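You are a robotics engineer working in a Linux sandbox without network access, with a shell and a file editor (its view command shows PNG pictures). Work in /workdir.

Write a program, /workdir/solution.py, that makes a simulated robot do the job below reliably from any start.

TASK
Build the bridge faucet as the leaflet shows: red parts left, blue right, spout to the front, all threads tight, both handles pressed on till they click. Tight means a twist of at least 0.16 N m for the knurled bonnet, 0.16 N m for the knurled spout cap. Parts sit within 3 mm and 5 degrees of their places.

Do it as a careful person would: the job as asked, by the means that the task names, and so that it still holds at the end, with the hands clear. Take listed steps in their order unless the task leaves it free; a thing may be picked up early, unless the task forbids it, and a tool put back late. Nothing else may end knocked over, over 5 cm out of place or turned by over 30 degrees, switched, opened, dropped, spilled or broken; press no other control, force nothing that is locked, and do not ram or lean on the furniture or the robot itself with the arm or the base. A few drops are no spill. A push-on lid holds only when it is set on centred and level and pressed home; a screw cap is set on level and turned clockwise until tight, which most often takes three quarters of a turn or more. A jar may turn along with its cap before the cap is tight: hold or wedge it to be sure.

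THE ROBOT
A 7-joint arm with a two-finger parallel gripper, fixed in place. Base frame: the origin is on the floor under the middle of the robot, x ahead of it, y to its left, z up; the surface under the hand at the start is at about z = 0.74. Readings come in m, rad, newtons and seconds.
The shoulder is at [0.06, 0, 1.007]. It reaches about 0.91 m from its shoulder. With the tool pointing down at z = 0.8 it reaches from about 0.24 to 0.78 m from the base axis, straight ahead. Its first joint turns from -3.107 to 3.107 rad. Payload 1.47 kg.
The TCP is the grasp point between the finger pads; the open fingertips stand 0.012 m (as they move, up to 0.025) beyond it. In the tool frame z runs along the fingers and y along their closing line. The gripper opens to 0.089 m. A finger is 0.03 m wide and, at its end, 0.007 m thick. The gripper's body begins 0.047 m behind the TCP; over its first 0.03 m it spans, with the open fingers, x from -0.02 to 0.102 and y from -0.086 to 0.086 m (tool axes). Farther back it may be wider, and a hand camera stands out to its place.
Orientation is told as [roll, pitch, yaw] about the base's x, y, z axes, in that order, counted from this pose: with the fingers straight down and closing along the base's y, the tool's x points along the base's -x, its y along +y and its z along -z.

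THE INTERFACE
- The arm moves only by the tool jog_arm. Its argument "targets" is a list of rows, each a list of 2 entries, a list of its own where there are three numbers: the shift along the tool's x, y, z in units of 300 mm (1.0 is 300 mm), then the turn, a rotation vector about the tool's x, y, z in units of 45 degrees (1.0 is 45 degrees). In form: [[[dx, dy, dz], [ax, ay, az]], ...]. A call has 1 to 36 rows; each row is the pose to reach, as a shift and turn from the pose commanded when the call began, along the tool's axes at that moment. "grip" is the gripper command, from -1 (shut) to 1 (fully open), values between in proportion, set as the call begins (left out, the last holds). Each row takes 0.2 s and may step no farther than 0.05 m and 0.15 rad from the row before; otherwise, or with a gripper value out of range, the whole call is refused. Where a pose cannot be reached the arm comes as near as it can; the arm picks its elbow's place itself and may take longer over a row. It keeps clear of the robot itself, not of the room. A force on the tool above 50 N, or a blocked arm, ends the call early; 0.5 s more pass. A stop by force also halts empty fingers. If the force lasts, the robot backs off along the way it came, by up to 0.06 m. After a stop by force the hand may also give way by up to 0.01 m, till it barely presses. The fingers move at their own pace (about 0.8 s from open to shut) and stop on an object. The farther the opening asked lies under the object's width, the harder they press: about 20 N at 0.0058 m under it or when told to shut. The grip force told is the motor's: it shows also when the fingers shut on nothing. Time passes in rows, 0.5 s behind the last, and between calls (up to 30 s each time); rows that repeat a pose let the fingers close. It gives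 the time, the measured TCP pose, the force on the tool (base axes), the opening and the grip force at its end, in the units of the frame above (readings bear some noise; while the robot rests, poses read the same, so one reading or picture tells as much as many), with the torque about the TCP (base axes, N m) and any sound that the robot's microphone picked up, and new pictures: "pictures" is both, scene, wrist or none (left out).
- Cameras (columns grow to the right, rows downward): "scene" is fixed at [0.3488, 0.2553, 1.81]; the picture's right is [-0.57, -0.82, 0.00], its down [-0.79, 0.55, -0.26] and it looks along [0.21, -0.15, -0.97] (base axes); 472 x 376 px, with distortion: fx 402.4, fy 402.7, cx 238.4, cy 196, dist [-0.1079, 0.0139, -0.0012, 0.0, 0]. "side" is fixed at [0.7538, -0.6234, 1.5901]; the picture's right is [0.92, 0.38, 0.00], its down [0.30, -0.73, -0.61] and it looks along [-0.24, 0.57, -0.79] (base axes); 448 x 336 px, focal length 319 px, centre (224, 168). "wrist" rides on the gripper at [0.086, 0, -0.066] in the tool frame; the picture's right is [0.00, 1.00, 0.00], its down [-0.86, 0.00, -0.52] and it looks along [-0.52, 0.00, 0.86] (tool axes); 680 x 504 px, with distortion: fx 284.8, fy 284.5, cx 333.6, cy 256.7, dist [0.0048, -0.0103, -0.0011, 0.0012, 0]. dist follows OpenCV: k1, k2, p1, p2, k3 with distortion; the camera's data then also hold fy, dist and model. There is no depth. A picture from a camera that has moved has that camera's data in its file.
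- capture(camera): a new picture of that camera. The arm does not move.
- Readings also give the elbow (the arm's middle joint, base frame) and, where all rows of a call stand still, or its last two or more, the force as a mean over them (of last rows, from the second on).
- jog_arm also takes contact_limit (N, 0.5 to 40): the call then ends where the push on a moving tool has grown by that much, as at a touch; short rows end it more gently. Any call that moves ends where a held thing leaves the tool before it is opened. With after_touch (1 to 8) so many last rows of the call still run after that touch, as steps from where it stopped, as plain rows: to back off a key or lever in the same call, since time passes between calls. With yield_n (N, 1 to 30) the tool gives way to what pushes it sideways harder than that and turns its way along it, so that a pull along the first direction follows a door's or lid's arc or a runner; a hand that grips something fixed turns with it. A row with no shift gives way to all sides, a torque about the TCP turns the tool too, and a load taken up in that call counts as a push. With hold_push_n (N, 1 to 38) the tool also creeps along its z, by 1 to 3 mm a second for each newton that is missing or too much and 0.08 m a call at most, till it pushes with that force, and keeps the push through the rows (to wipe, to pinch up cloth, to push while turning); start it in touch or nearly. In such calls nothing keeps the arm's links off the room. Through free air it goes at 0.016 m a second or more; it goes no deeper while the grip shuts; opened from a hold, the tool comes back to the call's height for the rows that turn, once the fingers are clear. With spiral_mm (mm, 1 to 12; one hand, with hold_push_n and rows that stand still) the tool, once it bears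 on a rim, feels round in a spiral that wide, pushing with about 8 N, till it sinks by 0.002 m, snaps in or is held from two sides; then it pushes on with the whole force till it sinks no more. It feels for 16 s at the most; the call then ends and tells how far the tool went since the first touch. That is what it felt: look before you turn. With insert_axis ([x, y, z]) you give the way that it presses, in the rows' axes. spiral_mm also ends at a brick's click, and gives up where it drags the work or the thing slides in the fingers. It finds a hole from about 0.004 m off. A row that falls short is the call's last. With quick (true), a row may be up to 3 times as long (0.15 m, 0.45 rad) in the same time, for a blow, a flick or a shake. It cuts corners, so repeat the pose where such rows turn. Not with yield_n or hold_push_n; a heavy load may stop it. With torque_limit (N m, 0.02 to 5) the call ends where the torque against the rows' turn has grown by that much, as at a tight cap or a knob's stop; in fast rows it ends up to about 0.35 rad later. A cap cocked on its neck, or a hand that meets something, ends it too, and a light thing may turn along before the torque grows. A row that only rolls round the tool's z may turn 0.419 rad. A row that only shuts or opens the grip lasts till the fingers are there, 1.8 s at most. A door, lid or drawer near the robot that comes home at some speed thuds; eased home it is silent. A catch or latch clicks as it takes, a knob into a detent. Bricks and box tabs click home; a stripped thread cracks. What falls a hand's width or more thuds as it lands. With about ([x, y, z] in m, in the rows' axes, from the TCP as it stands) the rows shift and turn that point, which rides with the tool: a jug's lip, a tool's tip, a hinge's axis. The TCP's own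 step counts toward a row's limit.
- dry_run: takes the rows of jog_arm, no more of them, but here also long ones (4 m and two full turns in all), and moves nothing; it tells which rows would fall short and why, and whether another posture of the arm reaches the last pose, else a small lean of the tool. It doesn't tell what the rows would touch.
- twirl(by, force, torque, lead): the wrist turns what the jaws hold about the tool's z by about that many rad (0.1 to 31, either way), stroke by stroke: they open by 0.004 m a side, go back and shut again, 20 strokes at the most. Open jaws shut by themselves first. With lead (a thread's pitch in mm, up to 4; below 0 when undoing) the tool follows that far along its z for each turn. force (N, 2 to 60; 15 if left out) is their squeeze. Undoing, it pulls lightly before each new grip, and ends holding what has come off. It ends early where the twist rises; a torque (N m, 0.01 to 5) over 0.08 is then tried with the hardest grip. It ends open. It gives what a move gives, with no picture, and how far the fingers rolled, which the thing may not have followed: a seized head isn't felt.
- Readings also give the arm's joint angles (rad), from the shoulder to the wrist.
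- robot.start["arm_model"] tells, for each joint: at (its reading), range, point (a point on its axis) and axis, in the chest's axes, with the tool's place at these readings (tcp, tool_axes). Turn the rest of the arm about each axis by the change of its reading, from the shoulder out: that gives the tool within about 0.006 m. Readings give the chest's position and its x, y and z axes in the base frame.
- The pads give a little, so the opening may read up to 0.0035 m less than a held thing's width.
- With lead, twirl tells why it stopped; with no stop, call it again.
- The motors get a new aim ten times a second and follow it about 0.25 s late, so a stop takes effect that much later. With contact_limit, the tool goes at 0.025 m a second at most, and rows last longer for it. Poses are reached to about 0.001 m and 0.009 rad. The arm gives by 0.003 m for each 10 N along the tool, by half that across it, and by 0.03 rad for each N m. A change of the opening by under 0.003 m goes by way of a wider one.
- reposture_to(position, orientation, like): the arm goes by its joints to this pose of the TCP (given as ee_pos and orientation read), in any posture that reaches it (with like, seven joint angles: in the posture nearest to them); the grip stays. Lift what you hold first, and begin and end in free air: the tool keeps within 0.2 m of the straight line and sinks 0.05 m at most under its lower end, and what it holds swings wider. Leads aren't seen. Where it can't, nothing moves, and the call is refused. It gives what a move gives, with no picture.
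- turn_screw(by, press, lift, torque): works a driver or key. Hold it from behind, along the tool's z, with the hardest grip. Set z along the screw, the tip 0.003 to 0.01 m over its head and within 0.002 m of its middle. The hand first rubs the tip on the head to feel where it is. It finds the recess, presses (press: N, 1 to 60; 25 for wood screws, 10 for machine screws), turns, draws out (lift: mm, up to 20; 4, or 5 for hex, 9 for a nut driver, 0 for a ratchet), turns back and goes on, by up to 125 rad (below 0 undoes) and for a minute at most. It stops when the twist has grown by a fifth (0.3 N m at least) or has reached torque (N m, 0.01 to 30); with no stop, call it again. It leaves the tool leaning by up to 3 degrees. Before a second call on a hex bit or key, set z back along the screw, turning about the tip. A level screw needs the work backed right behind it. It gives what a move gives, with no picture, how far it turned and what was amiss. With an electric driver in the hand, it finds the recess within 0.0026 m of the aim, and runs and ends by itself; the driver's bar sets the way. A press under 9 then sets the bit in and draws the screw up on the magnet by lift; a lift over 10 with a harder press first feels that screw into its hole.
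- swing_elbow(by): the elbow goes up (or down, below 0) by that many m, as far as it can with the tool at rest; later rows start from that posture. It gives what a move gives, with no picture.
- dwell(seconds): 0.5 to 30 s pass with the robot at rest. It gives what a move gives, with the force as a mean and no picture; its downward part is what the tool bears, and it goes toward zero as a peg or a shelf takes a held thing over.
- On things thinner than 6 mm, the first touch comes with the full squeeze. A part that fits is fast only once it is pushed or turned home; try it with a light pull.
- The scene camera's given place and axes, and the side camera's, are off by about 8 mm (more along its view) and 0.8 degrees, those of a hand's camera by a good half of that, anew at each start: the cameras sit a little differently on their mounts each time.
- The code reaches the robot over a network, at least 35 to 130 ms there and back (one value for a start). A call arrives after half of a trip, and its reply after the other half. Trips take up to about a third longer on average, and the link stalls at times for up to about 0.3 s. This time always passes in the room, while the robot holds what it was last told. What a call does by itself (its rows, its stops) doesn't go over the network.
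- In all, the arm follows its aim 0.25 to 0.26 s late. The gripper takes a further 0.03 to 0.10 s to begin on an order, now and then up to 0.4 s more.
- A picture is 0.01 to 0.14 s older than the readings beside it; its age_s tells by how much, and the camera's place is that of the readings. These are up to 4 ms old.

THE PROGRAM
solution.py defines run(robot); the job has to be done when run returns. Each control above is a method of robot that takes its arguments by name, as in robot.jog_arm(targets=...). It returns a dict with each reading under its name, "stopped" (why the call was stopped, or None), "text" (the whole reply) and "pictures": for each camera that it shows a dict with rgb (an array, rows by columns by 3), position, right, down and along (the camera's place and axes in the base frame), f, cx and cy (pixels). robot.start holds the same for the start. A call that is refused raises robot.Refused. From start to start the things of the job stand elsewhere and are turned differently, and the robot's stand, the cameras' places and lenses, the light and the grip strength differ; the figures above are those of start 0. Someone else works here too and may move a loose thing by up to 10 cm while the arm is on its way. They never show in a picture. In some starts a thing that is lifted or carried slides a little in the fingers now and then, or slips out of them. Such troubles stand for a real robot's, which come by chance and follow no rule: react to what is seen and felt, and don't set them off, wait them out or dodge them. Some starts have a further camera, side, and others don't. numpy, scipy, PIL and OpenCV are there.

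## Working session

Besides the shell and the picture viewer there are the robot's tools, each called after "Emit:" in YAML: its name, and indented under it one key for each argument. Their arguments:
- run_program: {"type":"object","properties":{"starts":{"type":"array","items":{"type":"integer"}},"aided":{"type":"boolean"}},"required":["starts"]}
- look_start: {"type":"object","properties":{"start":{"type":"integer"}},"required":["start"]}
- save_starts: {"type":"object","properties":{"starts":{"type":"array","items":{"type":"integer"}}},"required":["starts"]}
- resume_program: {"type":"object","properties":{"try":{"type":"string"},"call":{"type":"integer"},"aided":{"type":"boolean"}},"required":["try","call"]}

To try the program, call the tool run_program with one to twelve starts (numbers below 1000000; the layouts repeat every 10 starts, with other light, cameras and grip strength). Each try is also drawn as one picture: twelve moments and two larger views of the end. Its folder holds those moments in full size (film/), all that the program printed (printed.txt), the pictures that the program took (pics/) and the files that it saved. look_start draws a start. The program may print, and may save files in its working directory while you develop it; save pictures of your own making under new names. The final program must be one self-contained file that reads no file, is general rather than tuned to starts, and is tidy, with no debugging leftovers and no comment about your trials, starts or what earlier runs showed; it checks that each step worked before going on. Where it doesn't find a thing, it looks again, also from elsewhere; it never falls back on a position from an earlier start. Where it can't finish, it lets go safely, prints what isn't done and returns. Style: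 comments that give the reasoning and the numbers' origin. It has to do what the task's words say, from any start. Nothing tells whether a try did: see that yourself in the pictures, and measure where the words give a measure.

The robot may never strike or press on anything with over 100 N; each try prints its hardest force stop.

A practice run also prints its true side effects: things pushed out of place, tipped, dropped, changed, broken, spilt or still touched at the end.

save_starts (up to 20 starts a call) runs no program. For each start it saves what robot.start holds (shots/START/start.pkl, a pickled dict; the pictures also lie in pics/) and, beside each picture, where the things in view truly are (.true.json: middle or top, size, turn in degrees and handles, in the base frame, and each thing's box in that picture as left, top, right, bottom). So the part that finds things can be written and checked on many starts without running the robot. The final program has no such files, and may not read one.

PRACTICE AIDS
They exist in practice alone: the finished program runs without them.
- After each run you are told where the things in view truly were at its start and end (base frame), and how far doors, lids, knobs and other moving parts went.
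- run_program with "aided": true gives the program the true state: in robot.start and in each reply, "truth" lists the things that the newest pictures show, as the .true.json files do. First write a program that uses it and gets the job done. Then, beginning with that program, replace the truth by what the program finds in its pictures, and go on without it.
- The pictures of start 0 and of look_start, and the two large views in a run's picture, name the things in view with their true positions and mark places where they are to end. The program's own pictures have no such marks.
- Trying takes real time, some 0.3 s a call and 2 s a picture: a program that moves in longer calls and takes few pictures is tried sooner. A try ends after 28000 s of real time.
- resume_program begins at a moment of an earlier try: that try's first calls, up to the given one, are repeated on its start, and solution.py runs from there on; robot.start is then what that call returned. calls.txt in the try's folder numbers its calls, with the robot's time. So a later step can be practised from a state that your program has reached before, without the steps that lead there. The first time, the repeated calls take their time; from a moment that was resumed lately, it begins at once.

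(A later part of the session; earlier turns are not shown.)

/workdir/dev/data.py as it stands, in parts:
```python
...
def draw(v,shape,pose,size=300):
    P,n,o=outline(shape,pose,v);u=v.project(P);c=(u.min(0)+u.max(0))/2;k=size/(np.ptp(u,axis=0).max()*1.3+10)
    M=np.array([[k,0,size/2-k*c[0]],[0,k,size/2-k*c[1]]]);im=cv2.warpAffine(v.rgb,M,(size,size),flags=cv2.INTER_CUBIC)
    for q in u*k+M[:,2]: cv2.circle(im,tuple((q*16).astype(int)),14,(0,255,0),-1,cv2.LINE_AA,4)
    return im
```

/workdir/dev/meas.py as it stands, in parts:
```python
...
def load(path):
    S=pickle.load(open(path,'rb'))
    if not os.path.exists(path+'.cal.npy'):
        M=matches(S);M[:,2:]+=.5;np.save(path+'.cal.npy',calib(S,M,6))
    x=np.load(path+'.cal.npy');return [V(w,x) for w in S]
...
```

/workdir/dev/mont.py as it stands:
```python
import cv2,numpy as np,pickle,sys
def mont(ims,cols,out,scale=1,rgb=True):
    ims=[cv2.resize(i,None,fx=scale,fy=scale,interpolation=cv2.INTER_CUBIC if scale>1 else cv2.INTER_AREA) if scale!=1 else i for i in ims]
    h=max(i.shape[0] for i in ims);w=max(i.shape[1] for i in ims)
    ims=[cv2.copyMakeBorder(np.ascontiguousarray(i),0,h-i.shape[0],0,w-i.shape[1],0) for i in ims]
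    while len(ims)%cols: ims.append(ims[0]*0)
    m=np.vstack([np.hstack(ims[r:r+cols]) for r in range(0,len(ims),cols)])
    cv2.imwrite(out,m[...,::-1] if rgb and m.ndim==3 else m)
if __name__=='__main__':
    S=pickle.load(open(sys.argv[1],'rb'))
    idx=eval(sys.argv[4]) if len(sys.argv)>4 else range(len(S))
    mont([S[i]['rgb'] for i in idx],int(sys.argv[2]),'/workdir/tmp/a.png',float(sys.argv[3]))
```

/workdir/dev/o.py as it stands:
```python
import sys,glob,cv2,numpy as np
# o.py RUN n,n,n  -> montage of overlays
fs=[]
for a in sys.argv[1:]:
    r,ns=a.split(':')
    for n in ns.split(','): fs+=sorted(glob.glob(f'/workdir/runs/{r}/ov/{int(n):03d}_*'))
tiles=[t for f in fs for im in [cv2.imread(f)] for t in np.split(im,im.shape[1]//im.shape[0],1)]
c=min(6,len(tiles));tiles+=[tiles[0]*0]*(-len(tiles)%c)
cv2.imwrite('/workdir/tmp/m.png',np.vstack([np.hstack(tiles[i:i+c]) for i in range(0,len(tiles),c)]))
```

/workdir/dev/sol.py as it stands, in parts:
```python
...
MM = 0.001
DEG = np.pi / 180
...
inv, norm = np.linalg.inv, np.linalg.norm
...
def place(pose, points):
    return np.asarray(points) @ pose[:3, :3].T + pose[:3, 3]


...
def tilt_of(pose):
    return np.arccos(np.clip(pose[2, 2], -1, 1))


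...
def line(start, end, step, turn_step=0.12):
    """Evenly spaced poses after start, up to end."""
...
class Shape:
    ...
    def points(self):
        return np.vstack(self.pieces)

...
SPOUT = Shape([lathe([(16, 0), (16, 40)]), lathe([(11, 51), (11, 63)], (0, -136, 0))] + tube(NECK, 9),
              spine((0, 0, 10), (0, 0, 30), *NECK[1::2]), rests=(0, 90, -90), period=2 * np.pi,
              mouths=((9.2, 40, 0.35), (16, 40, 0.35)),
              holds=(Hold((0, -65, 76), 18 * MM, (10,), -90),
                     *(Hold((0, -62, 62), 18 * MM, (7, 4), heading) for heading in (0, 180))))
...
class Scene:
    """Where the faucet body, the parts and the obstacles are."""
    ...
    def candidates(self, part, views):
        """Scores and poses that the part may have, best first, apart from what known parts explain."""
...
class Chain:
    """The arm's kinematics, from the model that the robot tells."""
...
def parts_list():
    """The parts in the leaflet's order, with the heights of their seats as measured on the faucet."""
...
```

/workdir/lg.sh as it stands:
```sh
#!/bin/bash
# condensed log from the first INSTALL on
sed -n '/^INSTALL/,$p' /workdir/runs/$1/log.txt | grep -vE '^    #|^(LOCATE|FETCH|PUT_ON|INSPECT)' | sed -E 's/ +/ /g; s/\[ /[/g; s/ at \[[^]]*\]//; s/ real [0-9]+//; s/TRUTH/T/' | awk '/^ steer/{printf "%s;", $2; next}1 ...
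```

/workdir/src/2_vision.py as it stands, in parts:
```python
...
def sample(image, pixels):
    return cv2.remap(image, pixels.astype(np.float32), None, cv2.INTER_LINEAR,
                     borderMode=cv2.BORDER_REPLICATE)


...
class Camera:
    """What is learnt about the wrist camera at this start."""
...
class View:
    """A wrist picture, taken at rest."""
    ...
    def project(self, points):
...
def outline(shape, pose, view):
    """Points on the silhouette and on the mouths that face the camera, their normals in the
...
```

```bash
cd /workdir; ./lg.sh 016_start3 | head -120
```

```text
INSTALL #27 red cartridge
 loose red cartridge v[11, 12, 13] 0.87 tilt 0.0 T d[0.7 1.5 0.1] tilt 0
 pick hold 0 slant 10 grip [2.6 0. 66.6] tooltilt 10 then None
3; held v15 0.69 tilt 0.1 T d[-0.2 1.9 0.1] tilt 0 moved [-0.3 0. -0.1] -0.1
 held v16 0.65 tilt 0.4 T d[0.6 1.7 0.1] tilt 0 moved [-0.5 0.1 -0.2] -0.3 seat [0.8 0.8 154.1]
 held v17 0.63 tilt 0.4 T d[0.6 1.4 0.1] tilt 0 moved [-0.5 0. -0.2] -0.2 seat [-0.2 -1.1 123.1]
8; held v18 0.62 tilt 1.7 T d[-0.8 1.6 0.1] tilt 0 moved [-1.8 0. -0.4] -1.5 seat [0.6 -1.4 112.1]
 held v19 0.55 tilt 7.5 T d[-1.9 1.4 3.3] tilt 1 moved [-6. 0.1 -4.5] -7.3 seat [0.5 -7.3 100.5]
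 held v20 0.56 tilt 7.1 T d[-2.2 1.5 2.7] tilt 1 moved [-0.4 0.2 0.1] -0.7 seat [0.4 -7.3 99.9]
 held v21 0.56 tilt 6.4 T d[-1.6 0.8 2.2] tilt 0 moved [-0.1 -0. 0.4] -0.5 seat [0.3 -6.3 99.4]
 held v22 0.54 tilt 4.9 T d[-2.1 1.5 2.1] tilt 2 moved [-0.7 0. -0.2] -0.6 seat [0.4 -5.8 99.2]
 held v23 0.56 tilt 3.8 T d[-1.2 0.7 2.1] tilt 2 moved [-0.4 -0.1 0.1] -0.5 seat [0.1 -5.2 99.1]
 held v24 0.54 tilt 3.4 T d[-1.5 0.4 2.3] tilt 3 moved [-1. 0.1 -0.3] -1.0 seat [0.3 -5.2 99.3]
 held v25 0.52 tilt 2.5 T d[-1.2 0.7 2.1] tilt 3 moved [-0.6 -0.1 0.1] -0.8 seat [0.1 -4.3 99. ]
 held v26 0.52 tilt 3.0 T d[-1.8 1.3 1.9] tilt 2 moved [-2.1 -0.1 -0.3] -2.7 seat [0.6 -4.3 98.9]
 held v27 0.53 tilt 3.0 T d[-1.9 0.8 1.6] tilt 2 moved [-0.4 -0.1 0. ] -0.5 seat [0.3 -4.4 98.6]
 held v28 0.52 tilt 3.0 T d[-2. 0.8 1.7] tilt 2 moved [-0.9 -0.1 -0.2] -0.9 seat [0.2 -4.5 98.7]
 held v29 0.52 tilt 2.5 T d[-2.1 0.7 1.4] tilt 3 moved [-0.9 -0.1 -0.1] -1.1 seat [0.2 -4.2 98.4]
 held v30 0.54 tilt 2.7 T d[-1.9 1.2 1.2] tilt 2 moved [-1. -0.1 -0.1] -1.2 seat [-0.2 -4.1 98.1]
 fixed red cartridge v[31, 32, 33] 0.89 tilt 0.7 T d[0.6 1.2 -0.6] tilt 0 seat [0.6 1. 96.3]
INSTALL #94 blue cartridge
 loose blue cartridge v[34, 35, 36] 0.95 tilt 0.0 T d[-0. 1.6 0.1] tilt 0
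 pick hold 0 slant 0 grip [-0. 0. 66.8] tooltilt 0 then None
6; held v38 0.57 tilt 0.3 T d[0.1 1.2 -0.1] tilt 0 moved [-0.1 0.1 -0. ] 0.1
 held v39 0.65 tilt 0.1 T d[-0.2 1. 0.4] tilt 0 moved [-0.3 0. 0.3] -0.3 seat [0.6 1.6 153.3]
 held v40 0.68 tilt 0.3 T d[0.2 1.5 0.3] tilt 0 moved [0.1 -0. 0.3] 0.1 seat [-0.3 -1.1 122.2]
7; held v41 0.70 tilt 1.8 T d[-0.5 1.9 0.1] tilt 0 moved [-1.7 0.2 -0. ] -1.5 seat [-0.8 -1.8 112. ]
 held v42 0.52 tilt 11.0 T d[-3.3 1.9 3.4] tilt 2 moved [-10. 0.2 -4. ] -11.2 seat [-2.6 -10.3 101.1]
 held v43 0.64 tilt 10.5 T d[-2.9 1.4 2.7] tilt 1 moved [-1. 0.3 0.2] -1.4 seat [-2.2 -9.6 100.3]
 held v44 0.61 tilt 9.4 T d[-3. 1.3 2.2] tilt 1 moved [-1.5 -0.1 -0.1] -1.8 seat [-1.8 -9. 99.6]
 held v45 0.67 tilt 8.3 T d[-3.2 1. 1.6] tilt 1 moved [-1.4 0.1 -0.2] -1.6 seat [-1.5 -8.6 98.9]
 held v46 0.67 tilt 7.5 T d[-3.1 1.2 1.1] tilt 1 moved [-0.9 -0. 0.1] -1.2 seat [-1.5 -8. 98.4]
 held v47 0.68 tilt 6.9 T d[-2.9 1.2 0.9] tilt 0 moved [-0.8 -0.1 -0.1] -0.9 seat [-1.4 -7.3 98.1]
 held v48 0.66 tilt 5.9 T d[-3.3 1.3 0.6] tilt 0 moved [-1.1 -0.1 0. ] -1.5 seat [-1.3 -7.1 97.7]
 fixed blue cartridge v[49, 50, 51] 0.89 tilt 0.2 T d[0.2 1.4 -0.6] tilt 0 seat [0.1 -0. 96.3]
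INSTALL #155 left bonnet
 loose left bonnet v[52, 53, 54] 1.13 tilt 0.0 T d[0.5 2. 0.1] tilt 0
 pick hold 0 slant 10 grip [-3. 0. 27.7] tooltilt 10 then None
5; held v56 0.60 tilt 5.1 T d[-0.1 1.5 0.2] tilt 0 moved [1.8 -0.1 -0.2] 5.1
 held v57 0.46 tilt 0.8 T d[-0.2 1.5 -0.2] tilt 5 moved [-0.4 -0. 0.2] -0.6 seat [-0.2 0.1 192.7]
 held v58 0.52 tilt 0.9 T d[0.4 2.1 -0.3] tilt 5 moved [-0.4 -0.4 0. ] -0.7 seat [0.1 -0.4 145.6]
2; held v59 0.47 tilt 0.6 T d[0.9 2.2 0.8] tilt 5 moved [0.4 -0.5 -0.9] -0.5 seat [-1. 0.3 135.8]
 held v60 0.32 tilt 0.4 T d[0.5 2.2 0.1] tilt 5 moved [-0.2 0.2 0.3] -0.4 seat [0. -0.1 121.1]
 held v61 0.31 tilt 0.6 T d[0.2 1.7 -0.4] tilt 4 moved [-0.6 0.4 1.7] -0.5 seat [0.4 -0.6 117.5]
 held v62 0.31 tilt 0.1 T d[-1.1 1.7 -1.7] tilt 4 moved [-0.7 0.1 1. ] 0.2 seat [0.4 -0.7 116.2]
 held v63 0.31 tilt 5.6 T d[1.1 1.8 -4.6] tilt 0 moved [2.6 -0.3 2.9] 5.3 seat [-0.5 2.3 107.4]
 fixed left bonnet v[64, 65, 66] 0.77 tilt 2.8 T d[-0.3 1.5 -2.2] tilt 0 seat [-0.5 -1.6 109.7]
SCREW #206 left bonnet
2;3;0;1;1;0;0; fixed left bonnet v[67, 68, 69] 0.75 tilt 1.6 T d[-0.5 1.2 -1. ] tilt 0 seat [-0.1 -1.5 105.9]
INSTALL #264 right bonnet
 loose right bonnet v[70, 71, 72] 1.05 tilt 0.0 T d[-0.4 1.5 0.1] tilt 0
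 pick hold 0 slant 0 grip [-0. 0. 28.] tooltilt 0 then None
1; held v74 0.48 tilt 0.8 T d[-0.3 1.2 -0.5] tilt 0 moved [0.6 -0.1 0.5] 1.0
 held v75 0.34 tilt 0.5 T d[-0.2 1.7 -0.9] tilt 1 moved [0.2 0. 0.2] 0.7 seat [0. 2.8 190.1]
 held v76 0.41 tilt 0.6 T d[-0.4 1.6 -0.5] tilt 1 moved [0.4 -0.1 0.2] 0.8 seat [0.7 -0.5 145.5]
1; held v77 0.37 tilt 0.5 T d[-0.4 1. -0.3] tilt 1 moved [0.3 -0.2 -0.1] 0.3 seat [0.4 -0.5 135.6]
 held v78 0.26 tilt 0.2 T d[-0. 1.6 -0.9] tilt 1 moved [0.1 0.1 -0. ] 0.3 seat [-0.1 0.9 120. ]
 held v79 0.30 tilt 0.2 T d[0.6 1.6 -4.2] tilt 0 moved [0.5 0. 3.3] -0.0 seat [-0.2 0.5 107.8]
 fixed right bonnet v[80, 81, 82] 0.82 tilt 3.4 T d[-0.5 1.7 -2.1] tilt 0 seat [-0.7 -1.6 109.9]
SCREW #304 right bonnet
0;1;0;1;0;0;0; fixed right bonnet v[83, 84, 85] 0.77 tilt 1.5 T d[-0.4 1.5 -1.1] tilt 0 seat [-0.4 -0.9 105.8]
INSTALL #357 collar
 loose collar v[86, 87, 88] 1.03 tilt 0.0 T d[0.1 1.7 0.1] tilt 0
 pick hold 0 slant 0 grip [-0. 0. 27.3] tooltilt 0 then None
1; held v90 0.24 tilt 0.0 T d[0.9 1.3 -0. ] tilt 0 moved [0.1 -0.1 0.3] -0.0
 held v91 0.27 tilt 0.0 T d[0.1 1.7 -0.4] tilt 0 moved [0. -0.1 0.1] 0.0 seat [0.1 0.7 199.5]
 held v92 0.29 tilt 0.1 T d[0.7 1.9 0.1] tilt 0 moved [0.1 -0.1 0.1] 0.1 seat [-1.1 0.5 172. ]
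12; held v93 0.32 tilt 0.1 T d[-0. 1.1 -0.4] tilt 0 moved [0.1 -0.3 0.1] 0.1 seat [-0.3 0.7 159.5]
 held v94 0.31 tilt 0.1 T d[0. 1. -0.5] tilt 0 moved [0.2 -0.2 0.1] 0.1 seat [-0.2 0.7 145.5]
 held v95 0.29 tilt 0.4 T d[0.4 1.6 0.2] tilt 0 moved [0.3 -0.3 0. ] 0.4 seat [-0.8 0.2 130.1]
 held v96 0.28 tilt 0.4 T d[0.3 1.1 0. ] tilt 0 moved [0.3 -0.1 -0.1] 0.4 seat [-0.3 0.1 114.9]
 held v97 0.27 tilt 0.6 T d[0.9 1.5 0. ] tilt 0 moved [0.6 -0.1 0.3] 0.6 seat [0.4 0.6 112. ]
 fixed collar v[98, 99, 100] 0.66 tilt 0.6 T d[0.3 1.4 0. ] tilt 0 seat [0.5 -0.1 111.9]
INSTALL #410 spout
 loose spout v[101, 102, 103] 0.98 tilt 1.9 T d[0.3 1.5 -0.1] tilt 2 dyaw 0.6
 pick hold 0 slant 0 grip [-0. -65. 91.] tooltilt 2 then None
5; held v105 0.37 tilt 2.5 T d[0.7 2. -3.5] tilt 2 dyaw 0.9 moved [0.9 0.1 2.7] 0.3
 held v106 0.26 tilt 1.3 T d[-0.5 1.3 -6.1] tilt 0 dyaw 0.4 moved [-2.1 0.3 4.4] -1.3 seat [-1.7 -2. 196.7] spin 0.2
 held v107 0.27 tilt 0.4 T d[-0.5 0.9 -6.9] tilt 2 dyaw 0.4 moved [-0. 0.2 -0. ] -0.0 seat [0.8 -0.5 171.7] spin 0.2
5; held v108 0.30 tilt 0.2 T d[-0. 1.2 -6.7] tilt 2 dyaw 0.8 moved [-0.1 -0.1 0.1] -0.1 seat [-0.2 -0.1 160.6] spin -0.5
 held v109 0.29 tilt 0.5 T d[0.2 1.3 -6. ] tilt 1 dyaw 0.8 moved [-0.5 0.2 0.3] -0.3 seat [-0.2 -0.5 158.8] spin -0.5
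 held v110 0.29 tilt 0.2 T d[0. 1.3 -6.2] tilt 2 dyaw 0.7 moved [-0.3 0.3 0.1] -0.1 seat [-0.3 -0. 159.2] spin -0.5
 held v111 0.29 tilt 0.4 T d[0.2 1. -5.9] tilt 1 dyaw 0.3 moved [-0.6 -0. 0.4] -0.4 seat [-0.5 -0.4 158.9] spin 0.1
 held v112 0.30 tilt 0.2 T d[0.1 1. -5.9] tilt 2 dyaw 0.3 moved [-0.4 0. 0.2] -0.3 seat [-0.4 -0.3 159.1] spin 0.1
 held v113 0.29 tilt 0.2 T d[0. 0.9 -6.1] tilt 2 dyaw 0.3 moved [-0.5 0. 0.3] -0.3 seat [-0.4 -0.4 158.9] spin 0.1
 held v114 0.30 tilt 0.3 T d[-0.4 1.2 -6.6] tilt 1 dyaw 0.3 moved [-0.3 0. 0.2] -0.2 seat [-0.5 0.1 159.3] spin 0.1
 held v115 0.28 tilt 0.3 T d[-0.3 1.1 -6.6] tilt 1 dyaw 0.3 moved [-0.3 0.1 0.2] -0.2 seat [-0.5 0.1 159.3] spin 0.1
 held v116 0.29 tilt 0.4 T d[-0.5 1.4 -6.7] tilt 1 dyaw 0.3 moved [-0.4 0. 0.4] -0.3 seat [-0.7 -0.2 159.1] spin 0.1
 held v117 0.29 tilt 0.2 T d[-0.5 1.4 -6.7] tilt 1 dyaw 0.3 moved [-0.1 0. -0. ] -0.0 seat [-0.7 0.2 159.4] spin 0.0
 held v118 0.29 tilt 0.3 T d[-0.5 1.2 -6.8] tilt 1 dyaw 0.3 moved [-0.2 0. 0.2] -0.1 seat [-0.6 0.1 159.2] spin 0.1
 held v119 0.29 tilt 0.4 T d[-0.5 1.3 -6.6] tilt 1 dyaw 0.3 moved [-0.6 0.1 0.2] -0.3 seat [-0.3 0. 159.4] spin 0.0
 held v120 0.28 tilt 0.7 T d[-0.5 1.4 -5.9] tilt 3 dyaw 0.1 moved [0.7 0. -0.6] 0.4 seat [-0. 2. 160.1] spin -0.1
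 fixed spout v[121, 122, 123] 0.26 tilt 5.1 T d[226.6 -65.7 165.1] tilt 93 dyaw -32.4 seat [-0.5 0.8 110.8] spin -4.5
TROUBLE it is not on the faucet
RECOVER #478
INSTALL #479 spout
 loose spout v[124, 125, 126] -0.12 tilt 8.3 T d[221.8 -71.8 173.8] tilt 93 dyaw -35.6
 loose spout v[124, 125, 126] 0.76 tilt 93.3 T d[-1.8 1.8 -3.3] tilt 93 dyaw -1.6
 loose spout v[127, 128, 129] 0.76 tilt 92.9 T d[0.1 1.3 -2.2] tilt 93 dyaw 5.5
 pick hold 2 slant 30 grip [16.8 -62. 73.1] tooltilt 63 then None
3; held v131 0.26 tilt 100.6 T d[-0.2 2.7 -5.1] tilt 94 dyaw -15.7 moved [4.5 -0.4 -1.9] 7.3
 held v132 0.33 tilt 0.3 T d[-0.6 7.2 -0.1] tilt 7 dyaw 0.1 moved [0.1 0.2 0. ] -0.1 seat [1.3 -0.7 230.4] spin -0.1
 held v133 0.29 tilt 0.2 T d[-0.6 6.6 -0.5] tilt 7 dyaw -0.2 moved [0.3 0.1 0. ] -0.1 seat [0.6 0.3 171. ] spin -0.4
3; held v134 0.29 tilt 0.3 T d[-0.8 6.6 -0.3] tilt 7 dyaw 0.2 moved [0.1 0.1 0.1] -0.1 seat [-0.3 0.1 167.2] spin 0.0
 held v135 0.29 tilt 0.3 T d[-0.5 6.4 0.4] tilt 7 dyaw 0.0 moved [-0.1 0.1 0.1] -0.3 seat [0.1 -1. 170.5] spin -0.2
14; held v136 0.28 tilt 0.1 T d[-0.7 6.5 -0.4] tilt 6 dyaw -0.0 moved [-0.1 0.2 0. ] -0.2 seat [0.5 -0.1 164.7] spin -0.3
 held v137 0.28 tilt 0.3 T d[0.1 7. -0.4] tilt 6 dyaw 0.3 moved [0.7 0.3 -0.1] 0.3 seat [0.9 -0.1 165.1] spin 0.1
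7; held v138 0.28 tilt 0.3 T d[0.1 7.1 -0.3] tilt 6 dyaw 0.4 moved [0.4 0.2 -0. ] 0.2 seat [0.7 -0.1 164.1] spin 0.2
 held v139 0.28 tilt 0.3 T d[-0.6 7.3 0.2] tilt 6 dyaw 0.4 moved [0.4 0. -0.1] 0.2 seat [0.5 -0. 165.3] spin 0.2
5; held v140 0.28 tilt 0.3 T d[-0.6 6.7 -0.5] tilt 6 dyaw -0.1 moved [0.2 0. -0.1] 0.1 seat [0.8 1. 165.6] spin -0.3
 held v141 0.28 tilt 0.3 T d[-0.8 6.7 0.3] tilt 6 dyaw 0.5 moved [0.4 -0. -0.2] 0.1 seat [-0.5 -0.2 170.4] spin 0.2
1; held v142 0.28 tilt 0.3 T d[-0.3 6.7 -0.7] tilt 6 dyaw 0.3 moved [0.5 0.1 -0.2] 0.3 seat [0.1 -0.5 166.6] spin 0.1
 held v143 0.29 tilt 0.1 T d[-0. 6.9 0.1] tilt 6 dyaw 0.3 moved [0.3 0.2 -0.1] 0.2 seat [0.7 -1.3 171.4] spin 0.1
3; held v144 0.28 tilt 0.2 T d[-0.6 7.1 -0.2] tilt 6 dyaw 0.3 moved [0.4 0.2 -0.2] 0.3 seat [0.7 0.1 160.1] spin 0.1
 held v145 0.29 tilt 0.4 T d[-0.5 6.7 -0.5] tilt 6 dyaw 0.4 moved [0.8 -0. -0.2] 0.6 seat [0.3 0.4 150. ] spin 0.2
 held v146 0.27 tilt 0.2 T d[-0.8 6.8 -0.4] tilt 6 dyaw 0.2 moved [0.4 0.3 -0.1] 0.2 seat [-0.1 0.2 150.1] spin 0.0
 held v147 0.28 tilt 0.2 T d[-0.7 6.8 -0.3] tilt 6 dyaw 0.2 moved [0.6 0.3 -0.1] 0.3 seat [0.1 0.2 150. ] spin -0.0
 held v148 0.27 tilt 0.2 T d[-0.6 6.9 -0.3] tilt 6 dyaw 0.1 moved [0.4 0.2 -0.1] 0.2 seat [0.1 0.3 150.1] spin -0.1
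 held v149 0.28 tilt 0.2 T d[-0.6 6.8 -0.4] tilt 6 dyaw 0.1 moved [0.6 0.3 -0.1] 0.3 seat [0.1 0.3 150.1] spin -0.1
 held v150 0.27 tilt 0.2 T d[-0.2 6.8 0. ] tilt 6 dyaw 0.3 moved [0.5 0.1 -0.1] 0.2 seat [0.1 0.3 150.1] spin 0.1
```

```bash
cd /workdir; python3 dev/o.py 016_start3:56,60,63,77,90,97,105,106,108,120,131,133
```

```text
(no output)
```

View /workdir/tmp/m.png

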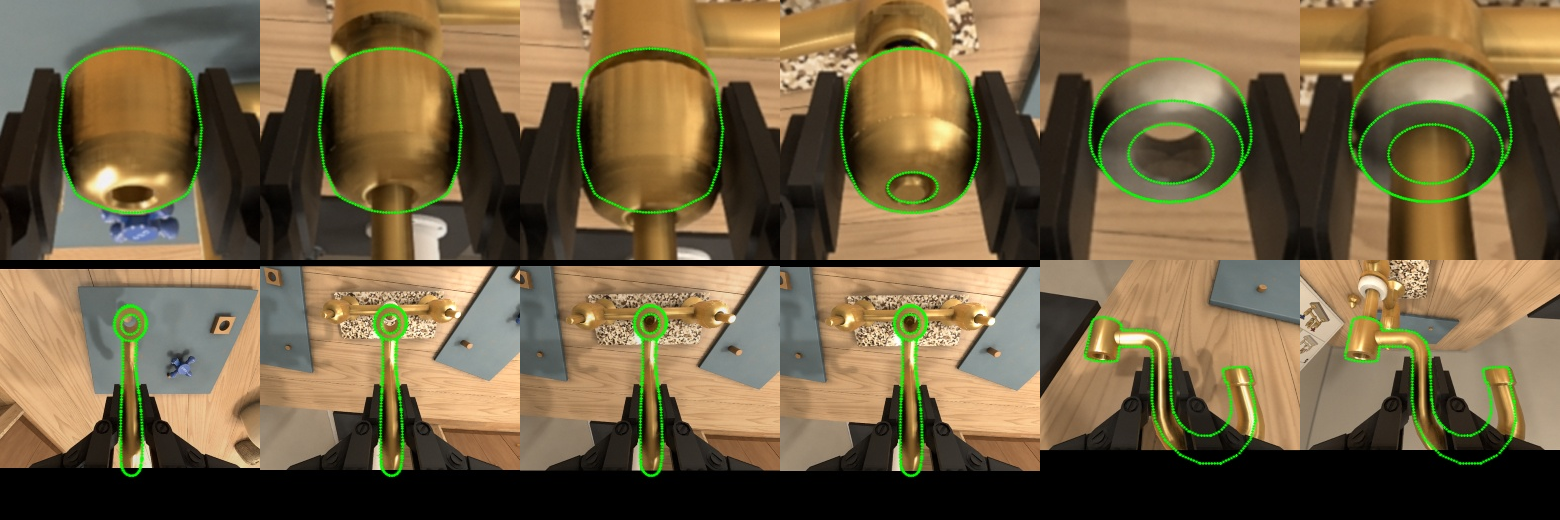

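```bash
cd /workdir; cat > cl.sh <<'E'
#!/bin/bash
# calls a..b of a run
awk -v a=$2 -v b=$3 '/^    #/{n=substr($1,2)+0; if(n>=a&&n<=b) print}' /workdir/runs/$1/log.txt | sed -E "s/ +/ /g; s/\[ /[/g; s/q357 \[[^]]*\]//; s/'contact_limit': /cl/; s/'pictures': 'wrist'/pic/; s/'grip': /g/; s/'torque_limit': /tl/; s/STOP stopped in /STOP /; s/: the force on the tool changed.*//; s/,//g" | cut -c1-170
E
chmod +x cl.sh; ./cl.sh 016_start3 432 450; echo; ./cl.sh 016_start3 330 349
```

```text
 #432 780.9 jog_6 [547.4 -299.6 290.9] F [-0.5 -0.4 -3.4] [0.02 -0.03 0.03] w 0.0178 26.1  
 #433 784.9 jog_17 [569.4 -0.4 295.6] F [-0.4 0.1 -2.7] [0.02 -0.02 0.02] w 0.0178 26.2  
 #434 785.7 jog_1 {pic} [569.6 -0.5 295.7] F [0.07 0.43 -3.11] [0.03 -0.02 -0.04] w 0.0178 25.6  
 #435 787.5 jog_4 {cl8} [570.7 -3.3 280.5] F [-0.9 -0.9 -2.8] [-0.03 -0.03 -0.01] w 0.0178 25.9  
 #436 789.5 jog_7 {cl2.5} [568.2 -2.3 269.3] F [-0.3 -0.5 -2.8] [0.01 -0.06 -0.02] w 0.0178 25.7  
 #437 790.3 jog_1 {pic} [568.6 -2.8 268.9] F [-0.17 -0.23 -3.24] [-0.04 0.0 0.03] w 0.0178 26.2  
 #438 791.6 jog_1 [568.7 -2.9 266.7] F [1.3 0.4 -3.3] [-0.01 -0.03 -0.01] w 0.0178 25.7  
 #439 792.3 jog_1 [569.3 -1.5 265.9] F [-0.3 0.7 -2.7] [-0.01 0.02 -0.02] w 0.0178 26.2  
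 #440 793.1 jog_1 [569.3 -1.6 266.1] F [-0.9 0.2 -2.6] [0.03 -0.01 0.01] w 0.0178 25.9  
 #441 793.9 jog_1 [569.1 -3.2 264.8] F [-0.1 -0.1 -2.2] [-0.02 -0.06 0.01] w 0.0178 26.3  
 #442 794.6 jog_1 [568.8 -2.1 264.9] F [0.4 -0.2 -2.9] [-0.01 0.0 -0.04] w 0.0178 25.7  
 #443 796.8 jog_8 {cl2.5} [569.2 -2.2 257.9] F [-0.6 -0.7 -3.5] [-0.02 -0.03 0.02] w 0.0178 25.7  
 #444 797.6 jog_1 {pic} [569.2 -2.1 258.1] F [0.27 -0.01 -3.21] [-0.05 -0.06 -0.01] w 0.0178 26.2  
 #445 799.3 jog_8 {cl2.5} [569.2 -1.8 256.4] F [0.5 0.4 -2.4] [0.04 0.06 0.01] w 0.0178 25.9  STOP row 3
 #446 800.0 jog_1 {pic} [569.7 -1.7 256.8] F [-1.48 -0.03 -2.56] [-0.06 0.15 -0.01] w 0.0178 25.5  
 #447 801.6 jog_8 {cl2.5} [569.2 -1.6 256.4] F [-0.1 -0.2 -3.1] [0.0 0.03 0.01] w 0.0178 25.6  STOP row 3
 #448 802.4 jog_1 {pic} [569.3 -1.7 256.6] F [-0.18 -0.08 -2.98] [0.01 0.02 0.02] w 0.0178 25.7  
 #449 804.0 jog_8 {cl2.5} [569.1 -2. 256.4] F [-0.4 0.2 -2.5] [0.02 0.0 -0.06] w 0.0178 26.5  STOP row 3
 #450 804.7 jog_1 {pic} [569.7 -2.2 256.9] F [-1.24 -0.04 -2.17] [-0.02 0.07 -0.02] w 0.0178 25.9  

 #330 600.6 jog_23 [645.3 -94.2 137.5] F [0.2 -0.3 0.2] [0.01 -0.02 0.01] w 0.0542 0.0  
 #331 601.4 jog_1 {cl8} [645. -94.9 137.4] F [-0.2 -0.2 -0.1] [0.02 -0.02 0.04] w 0.0542 0.0  
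 #332 603.1 jog_1 {g-1.0} [645. -94.5 137. ] F [0.29 -0.01 0.2] [-0.01 -0.02 0.02] w 0.0394 25.8  
 #333 609.5 jog_29 {tl0.22} [645.1 -94.6 136.4] F [-2.1 1.7 0.0] [-0.05 -0.01 0.04] w 0.0394 25.7  
 #334 610.6 jog_1 {g0.24} [645.6 -95.5 136.3] F [-0.73 0.52 -0.11] [0.01 0.03 -0.01] w 0.055 0.0  
 #335 615.8 jog_23 [645.1 -94.5 136.8] F [-0.5 0.0 -0.3] [0.01 0.01 0.0] w 0.055 0.0  
 #336 616.6 jog_1 {cl8} [645.3 -94.6 137.5] F [0.6 0.1 -0.1] [0.01 0.01 0.0] w 0.055 0.0  
 #337 618.3 jog_1 {g-1.0} [645.2 -94.6 137.5] F [-0.15 0.11 -0.01] [0.0 0.02 -0.03] w 0.0397 26.4  
 #338 624.6 jog_29 {tl0.22} [645.2 -94.6 136.8] F [0.0 0.4 2.8] [0.04 -0.01 0.05] w 0.0397 26.6  
 #339 625.6 jog_1 {g0.24} [645.2 -94.4 135.7] F [0.25 -0.06 0.26] [0.02 0.0 -0.02] w 0.055 0.1  
 #340 630.8 jog_23 [645.5 -95.4 137.4] F [-0.6 -0.8 0.1] [0.0 0.01 0.01] w 0.055 0.0  
 #341 631.7 jog_1 {cl8} [645.1 -94.5 136.2] F [-0.1 -0.9 0.5] [0.02 0.02 0.0] w 0.055 0.1  
 #342 633.3 jog_1 {g-1.0} [645.2 -94.5 136.3] F [0.05 -0.01 -0.07] [-0.02 -0.04 0.04] w 0.0388 25.5  
 #343 637.0 jog_29 {tl0.22} [645. -94.7 136. ] F [0.1 0.7 -0.2] [0.02 0.03 -0.06] w 0.0388 25.3  STOP row 15: the torque grew by the amount asked; the 
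 #344 637.8 jog_1 [645. -94.7 136. ] F [-0.48 0.1 0.35] [0.02 0.04 -0.04] w 0.0388 24.6  
 #345 638.6 jog_1 [645. -94.7 136. ] F [-1.29 0.21 -0.05] [0.0 0.03 -0.06] w 0.0388 24.8  
 #346 639.4 jog_1 [645. -94.7 136. ] F [-1.02 0.14 0.36] [-0.02 0.02 -0.02] w 0.0388 25.3  
 #347 640.3 jog_1 {g0.24} [645.1 -94.7 136.1] F [-0.22 0.14 0.03] [0.0 0.02 0.03] w 0.0552 0.1  
 #348 643.1 jog_11 [645.2 -94.2 136. ] F [-0.2 -0.4 0.5] [0.02 0.0 0.01] w 0.0552 0.1  
 #349 647.1 jog_17 {cl8} [644.9 -94.4 221.6] F [-0.3 0.2 0.0] [0.02 0.02 -0.01] w 0.0552 0.0  
```

```bash
cd /workdir; ./lg.sh 016_start1 | grep -E 'fixed|TROUBLE' | head -12; ./lg.sh 016_start6 | grep -E 'fixed'; ./lg.sh 016_start6 | sed -n '/INSTALL.*spout/,$p' | head -12; n=$(grep 'fixed collar' runs/016_start1/log.txt | head -1 | sed -E 's/.*, ([0-9]+)\] 0.*/\1/'); python3 dev/o.py 016_start1:$n 016_start3:100,66,69,33,129
```

```text
 fixed red cartridge v[31, 32, 33] 0.93 tilt 0.9 T d[1.4 0.9 -0.9] tilt 0 seat [1.2 -0.1 96.5]
 fixed blue cartridge v[43, 44, 45] 0.94 tilt 0.4 T d[1.4 0.8 -1.4] tilt 0 seat [0.2 -0.8 96. ]
 fixed left bonnet v[56, 57, 58] 0.80 tilt 1.4 T d[0.2 1.3 -2.3] tilt 0 seat [-1. 0.4 110.1]
0;0;0;0;2;1;0; fixed left bonnet v[59, 60, 61] 0.80 tilt 0.4 T d[0.5 1.4 -1.4] tilt 0 seat [-0.1 0.5 106. ]
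 fixed right bonnet v[72, 73, 74] 0.75 tilt 1.1 T d[0.9 1.2 -2.3] tilt 0 seat [-0.8 -0.1 110.1]
2;1;0;3;1;0;0; fixed right bonnet v[75, 76, 77] 0.76 tilt 2.0 T d[0.7 1.2 -1.6] tilt 0 seat [-1.4 -0.2 105.8]
 fixed collar v[90, 91, 92] 0.58 tilt 1.9 T d[1. 1.4 -1. ] tilt 0 seat [0.5 -0.4 111.3]
TROUBLE it is not on the faucet
TROUBLE it is nowhere to be seen
TROUBLE it is nowhere to be seen
TROUBLE it is nowhere to be seen
TROUBLE it is nowhere to be seen
 fixed red cartridge v[21, 22, 23] 0.94 tilt 0.3 T d[0.5 -1.3 -0.7] tilt 0 seat [-0.2 0.1 96.5]
 fixed blue cartridge v[41, 42, 43] 0.91 tilt 0.3 T d[0.2 -1.5 -0.4] tilt 0 seat [-0.6 0.3 96.8]
 fixed left bonnet v[54, 55, 56] 0.80 tilt 1.2 T d[-0.7 -1.4 -2.4] tilt 0 seat [0.4 -0.4 109.8]
0;0;1;2;0;1;2; fixed left bonnet v[57, 58, 59] 0.80 tilt 0.7 T d[-0.8 -1.4 -1.1] tilt 0 seat [0.4 -0.4 106.1]
 fixed right bonnet v[70, 71, 72] 0.80 tilt 3.7 T d[-0.5 -1.9 -2.1] tilt 0 seat [0.1 -1.4 110.2]
0;1;0;1;1;2;0; fixed right bonnet v[73, 74, 75] 0.73 tilt 2.1 T d[-0.7 -1.8 -1.2] tilt 0 seat [0.1 -1.1 106. ]
 fixed collar v[88, 89, 90] 0.66 tilt 1.0 T d[-0.3 -2. -0.5] tilt 0 seat [0.1 -0.4 111.7]
 fixed spout v[111, 112, 113] 0.20 tilt 7.0 T d[210.3 -5.5 169.5] tilt 93 dyaw 61.4 seat [-13.5 1.2 114.2] spin 7.3
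INSTALL #381 spout
 loose spout v[91, 92, 93] 1.01 tilt 1.7 T d[0. -1.4 -0.3] tilt 2 dyaw 0.5
 pick hold 0 slant 0 grip [-0. -65. 91.] tooltilt 2 then None
5; held v95 0.39 tilt 2.3 T d[-0.4 -0.6 -3.4] tilt 3 dyaw -0.1 moved [0.7 0.2 2.9] 0.3
 held v96 0.28 tilt 1.1 T d[0. -1.5 -7.1] tilt 1 dyaw 0.3 moved [-2.2 -0.1 4.7] -1.4 seat [-1. -1.3 198.1] spin -0.1
 held v97 0.32 tilt 0.2 T d[-0.4 -2.1 -6.3] tilt 2 dyaw 0.2 moved [-0.1 0.5 0.2] -0.1 seat [1. -0. 171.3] spin -0.1
2; held v98 0.31 tilt 0.2 T d[-0.3 -1.7 -6.5] tilt 2 dyaw 0.2 moved [-0.4 0.1 0.4] -0.2 seat [0.3 0.8 160. ] spin -0.1
 held v99 0.31 tilt 0.3 T d[0.2 -1.6 -6.7] tilt 3 dyaw 0.2 moved [-0.1 0.1 0. ] 0.0 seat [0.1 1.4 159. ] spin -0.1
 held v100 0.31 tilt 0.5 T d[-0.2 -1.9 -6.7] tilt 3 dyaw 0.2 moved [0.6 0.5 -0.3] 0.4 seat [0.6 1.5 158.4] spin -0.1
 held v101 0.31 tilt 0.7 T d[-0.2 -1.8 -7. ] tilt 3 dyaw 0.2 moved [0.9 0.4 -0.5] 0.5 seat [0.5 1.7 158.3] spin -0.1
 held v102 0.31 tilt 0.6 T d[-0.3 -1.5 -6.9] tilt 3 dyaw 0.2 moved [0. -0.2 -0.1] 0.1 seat [-0.2 1.5 158.3] spin -0.1
 held v103 0.31 tilt 0.4 T d[-0.3 -1.3 -7.2] tilt 4 dyaw 0.2 moved [-0.2 -0.2 0.3] -0.1 seat [-0.4 1.2 157.8] spin -0.1
```

View /workdir/tmp/m.png

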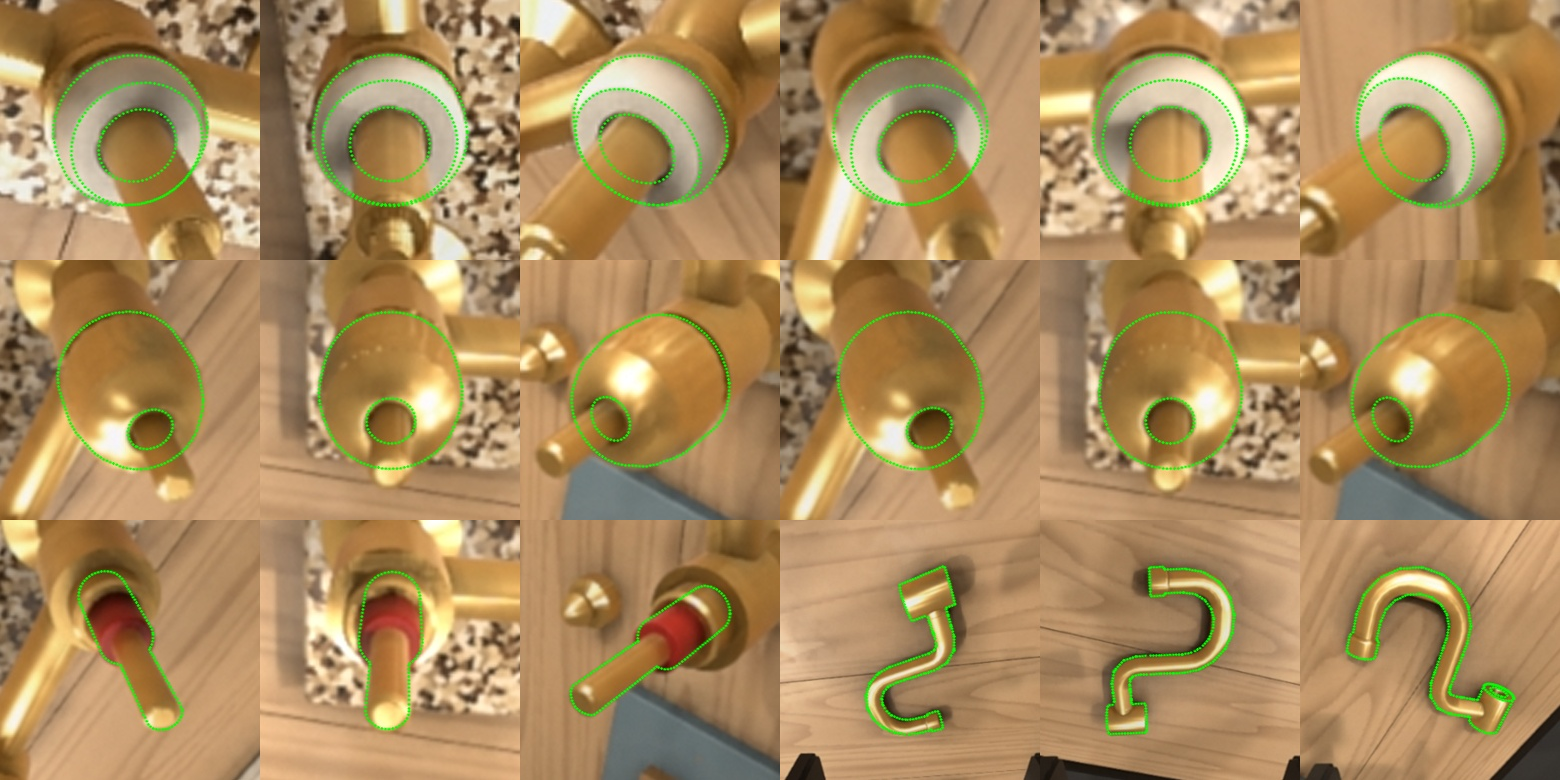

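```bash
cd /workdir; cat > dev/rv.py <<'E'
from data import *
def view(run,n):
    p,e,w,tool,width,truth=pickle.load(open(f'/workdir/runs/{run}/v/{n}.pkl','rb'));p['rgb']=cv2.imdecode(p['rgb'],1)
    v=View(p,Camera(e,w),tool,width);v.truth=truth;v.n=n;return v
def fits(run):
    f=open(f'/workdir/runs/{run}/fits.pkl','rb')
    while True:
        try: yield pickle.load(f)
        except EOFError: return
def part(name): return next(p for p in parts_list() if p.name==name)
TN = {'red cartridge': 'red cartridge', 'blue cartridge': 'blue cartridge', 'left bonnet': 'knurled bonnet', 'right bonnet': 'knurled bonnet', 'collar': 'porcelain collar', 'spout': 'swan neck spout', 'spout cap': 'knurled spout cap', 'red handle': 'hot handle', 'blue handle': 'cold handle', 'faucet body': 'faucet body on its granite slab'}
def state(run,n):
    d=pickle.load(open(f'/workdir/runs/{run}/state/{n}.pkl','rb'));s=Scene(parts_list());s.table=d['table']
    s.ground,s.furniture=[cv2.imdecode(m,-1).astype(np.float32)/20000 for m in d['maps']]
    for p,v in zip([s.body]+s.parts,d['parts']): vars(p).update(v)
    return s,d
def chain(st=1): return Chain(pickle.load(open(f'/workdir/shots/{st}/start.pkl','rb')))
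def mm(v): return (np.asarray(v)*1e3).round(1)
E
cat > tmp/a.py <<'E'
import sys; sys.path.insert(0,'/workdir/dev')
from rv import *
run='016_start3';F=[f for f in fits(run) if f[0]=='spout' and f[1]]
v0=view(run,F[0][2][0]);grip=inv(F[0][3][0])@v0.tool
ims=[]
for n in (105,106,108):
    v=view(run,n);pose=v.tool@inv(grip);P,nn,o=outline(SPOUT,pose,v);u=v.project(P)
    im=cv2.resize(v.rgb[40:504,240:440],None,fx=2.2,fy=2.2,interpolation=cv2.INTER_CUBIC)
    for q in (u+.5-[240,40])*2.2-.5: cv2.circle(im,tuple((q*16).astype(int).tolist()),14,(0,255,0),-1,cv2.LINE_AA,4)
    ims.append(im)
mont(ims,3,'/workdir/tmp/m.png')
E
python3 tmp/a.py
```

```text
(no output)
```

View /workdir/tmp/m.png

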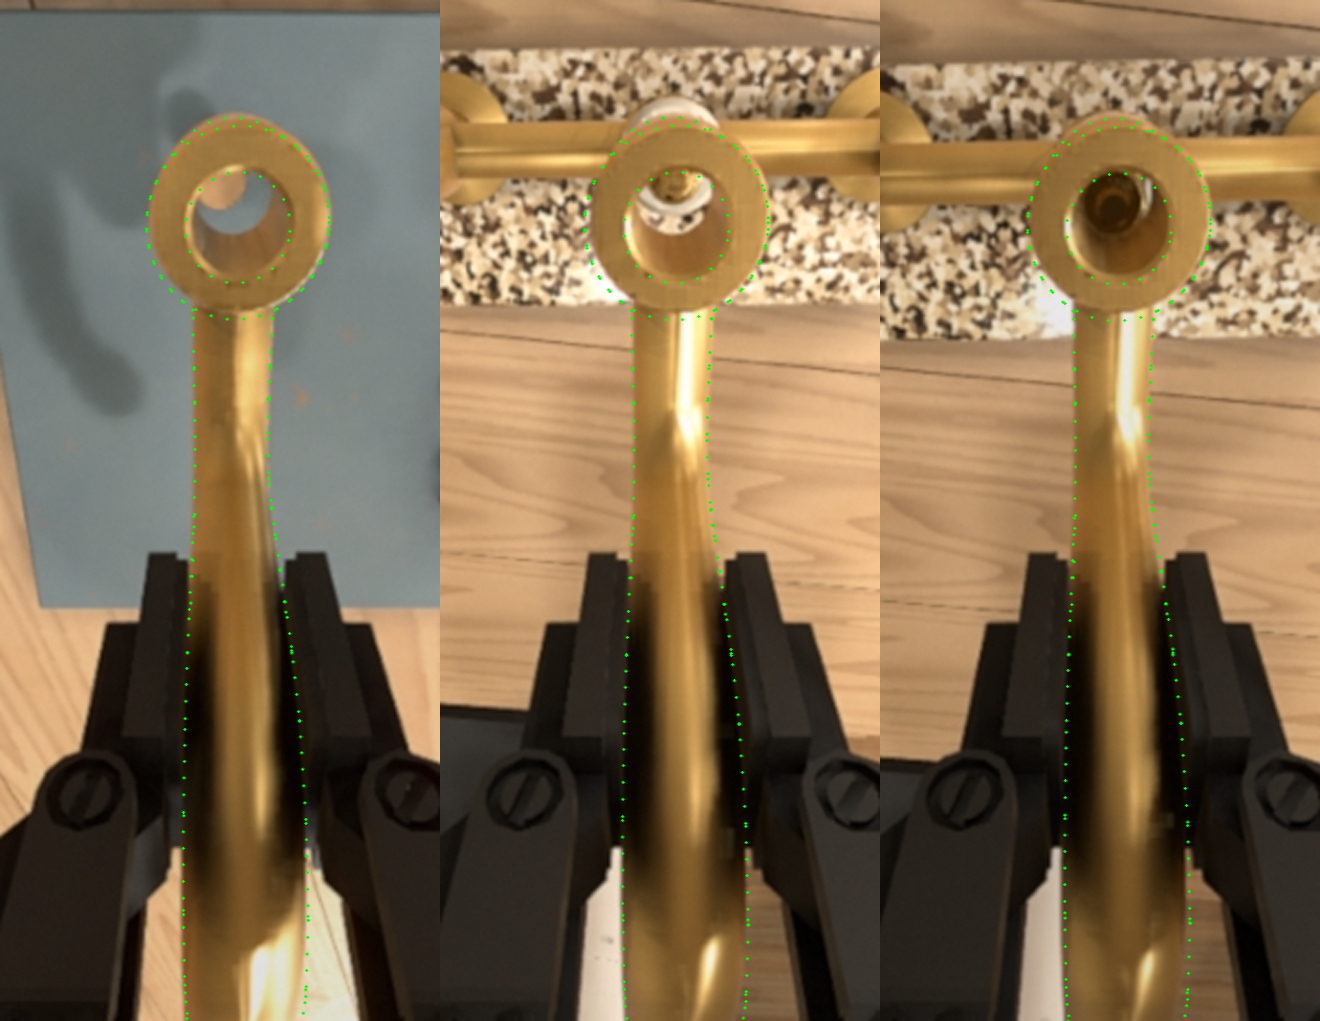

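```bash
cd /workdir; cat > tmp/a.py <<'E'
import sys; sys.path.insert(0,'/workdir/dev')
from rv import *
run='016_start3';s,d=state(run,479);p=s.parts[5];V=[view(run,n) for n in (127,128,129)]
t=[t for t in V[0].truth if 'swan' in t['name']][0];print(t)
sc,pose=s.candidates(p,V)[0];print(sc,tilt_of(pose)/DEG)
ims=[];k=4
for v in V[:2]:
    y,z=np.meshgrid(np.arange(-160,30,1/k),np.arange(140,-15,-1/k));P=np.dstack([0*y,y,z])*MM
    im=sample(v.rgb,v.project(place(pose,P)))
    for g in range(-160,30,10): cv2.line(im,((g+160)*k,0),((g+160)*k,1000),(0,0,255) if g%50==0 else (90,90,90),1)
    for g in range(-10,140,10): cv2.line(im,(0,(140-g)*k),(1000,(140-g)*k),(0,0,255) if g%50==0 else (90,90,90),1)
    for q in SPOUT.points[abs(SPOUT.points[:,0])<1e-4]/MM: cv2.circle(im,(int((q[1]+160)*k),int((140-q[2])*k)),2,(0,255,0),-1)
    ims.append(im)
mont(ims,2,'/workdir/tmp/m.png')
ims=[]
for run in ('016_start3','016_start6','016_start1'):
    seen=set()
    for f in fits(run):
        if f[1] and f[0] not in seen and f[0] in ('red cartridge','left bonnet','right bonnet','collar'):
            seen.add(f[0]);ims.append(draw(view(run,f[2][0]),part(f[0]).shape,f[3][0],380))
mont(ims[:8],4,'/workdir/tmp/m2.png')
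E
python3 tmp/a.py
```

```text
{'name': 'swan neck spout', 'centre': [0.348, 0.066, 0.753], 'size': [0.032, 0.162, 0.126], 'yaw': -56.0, 'tilt': 93, 'foot_top_z': [0.732, 0.775]}
0.756132357273873 92.86083580790813
```

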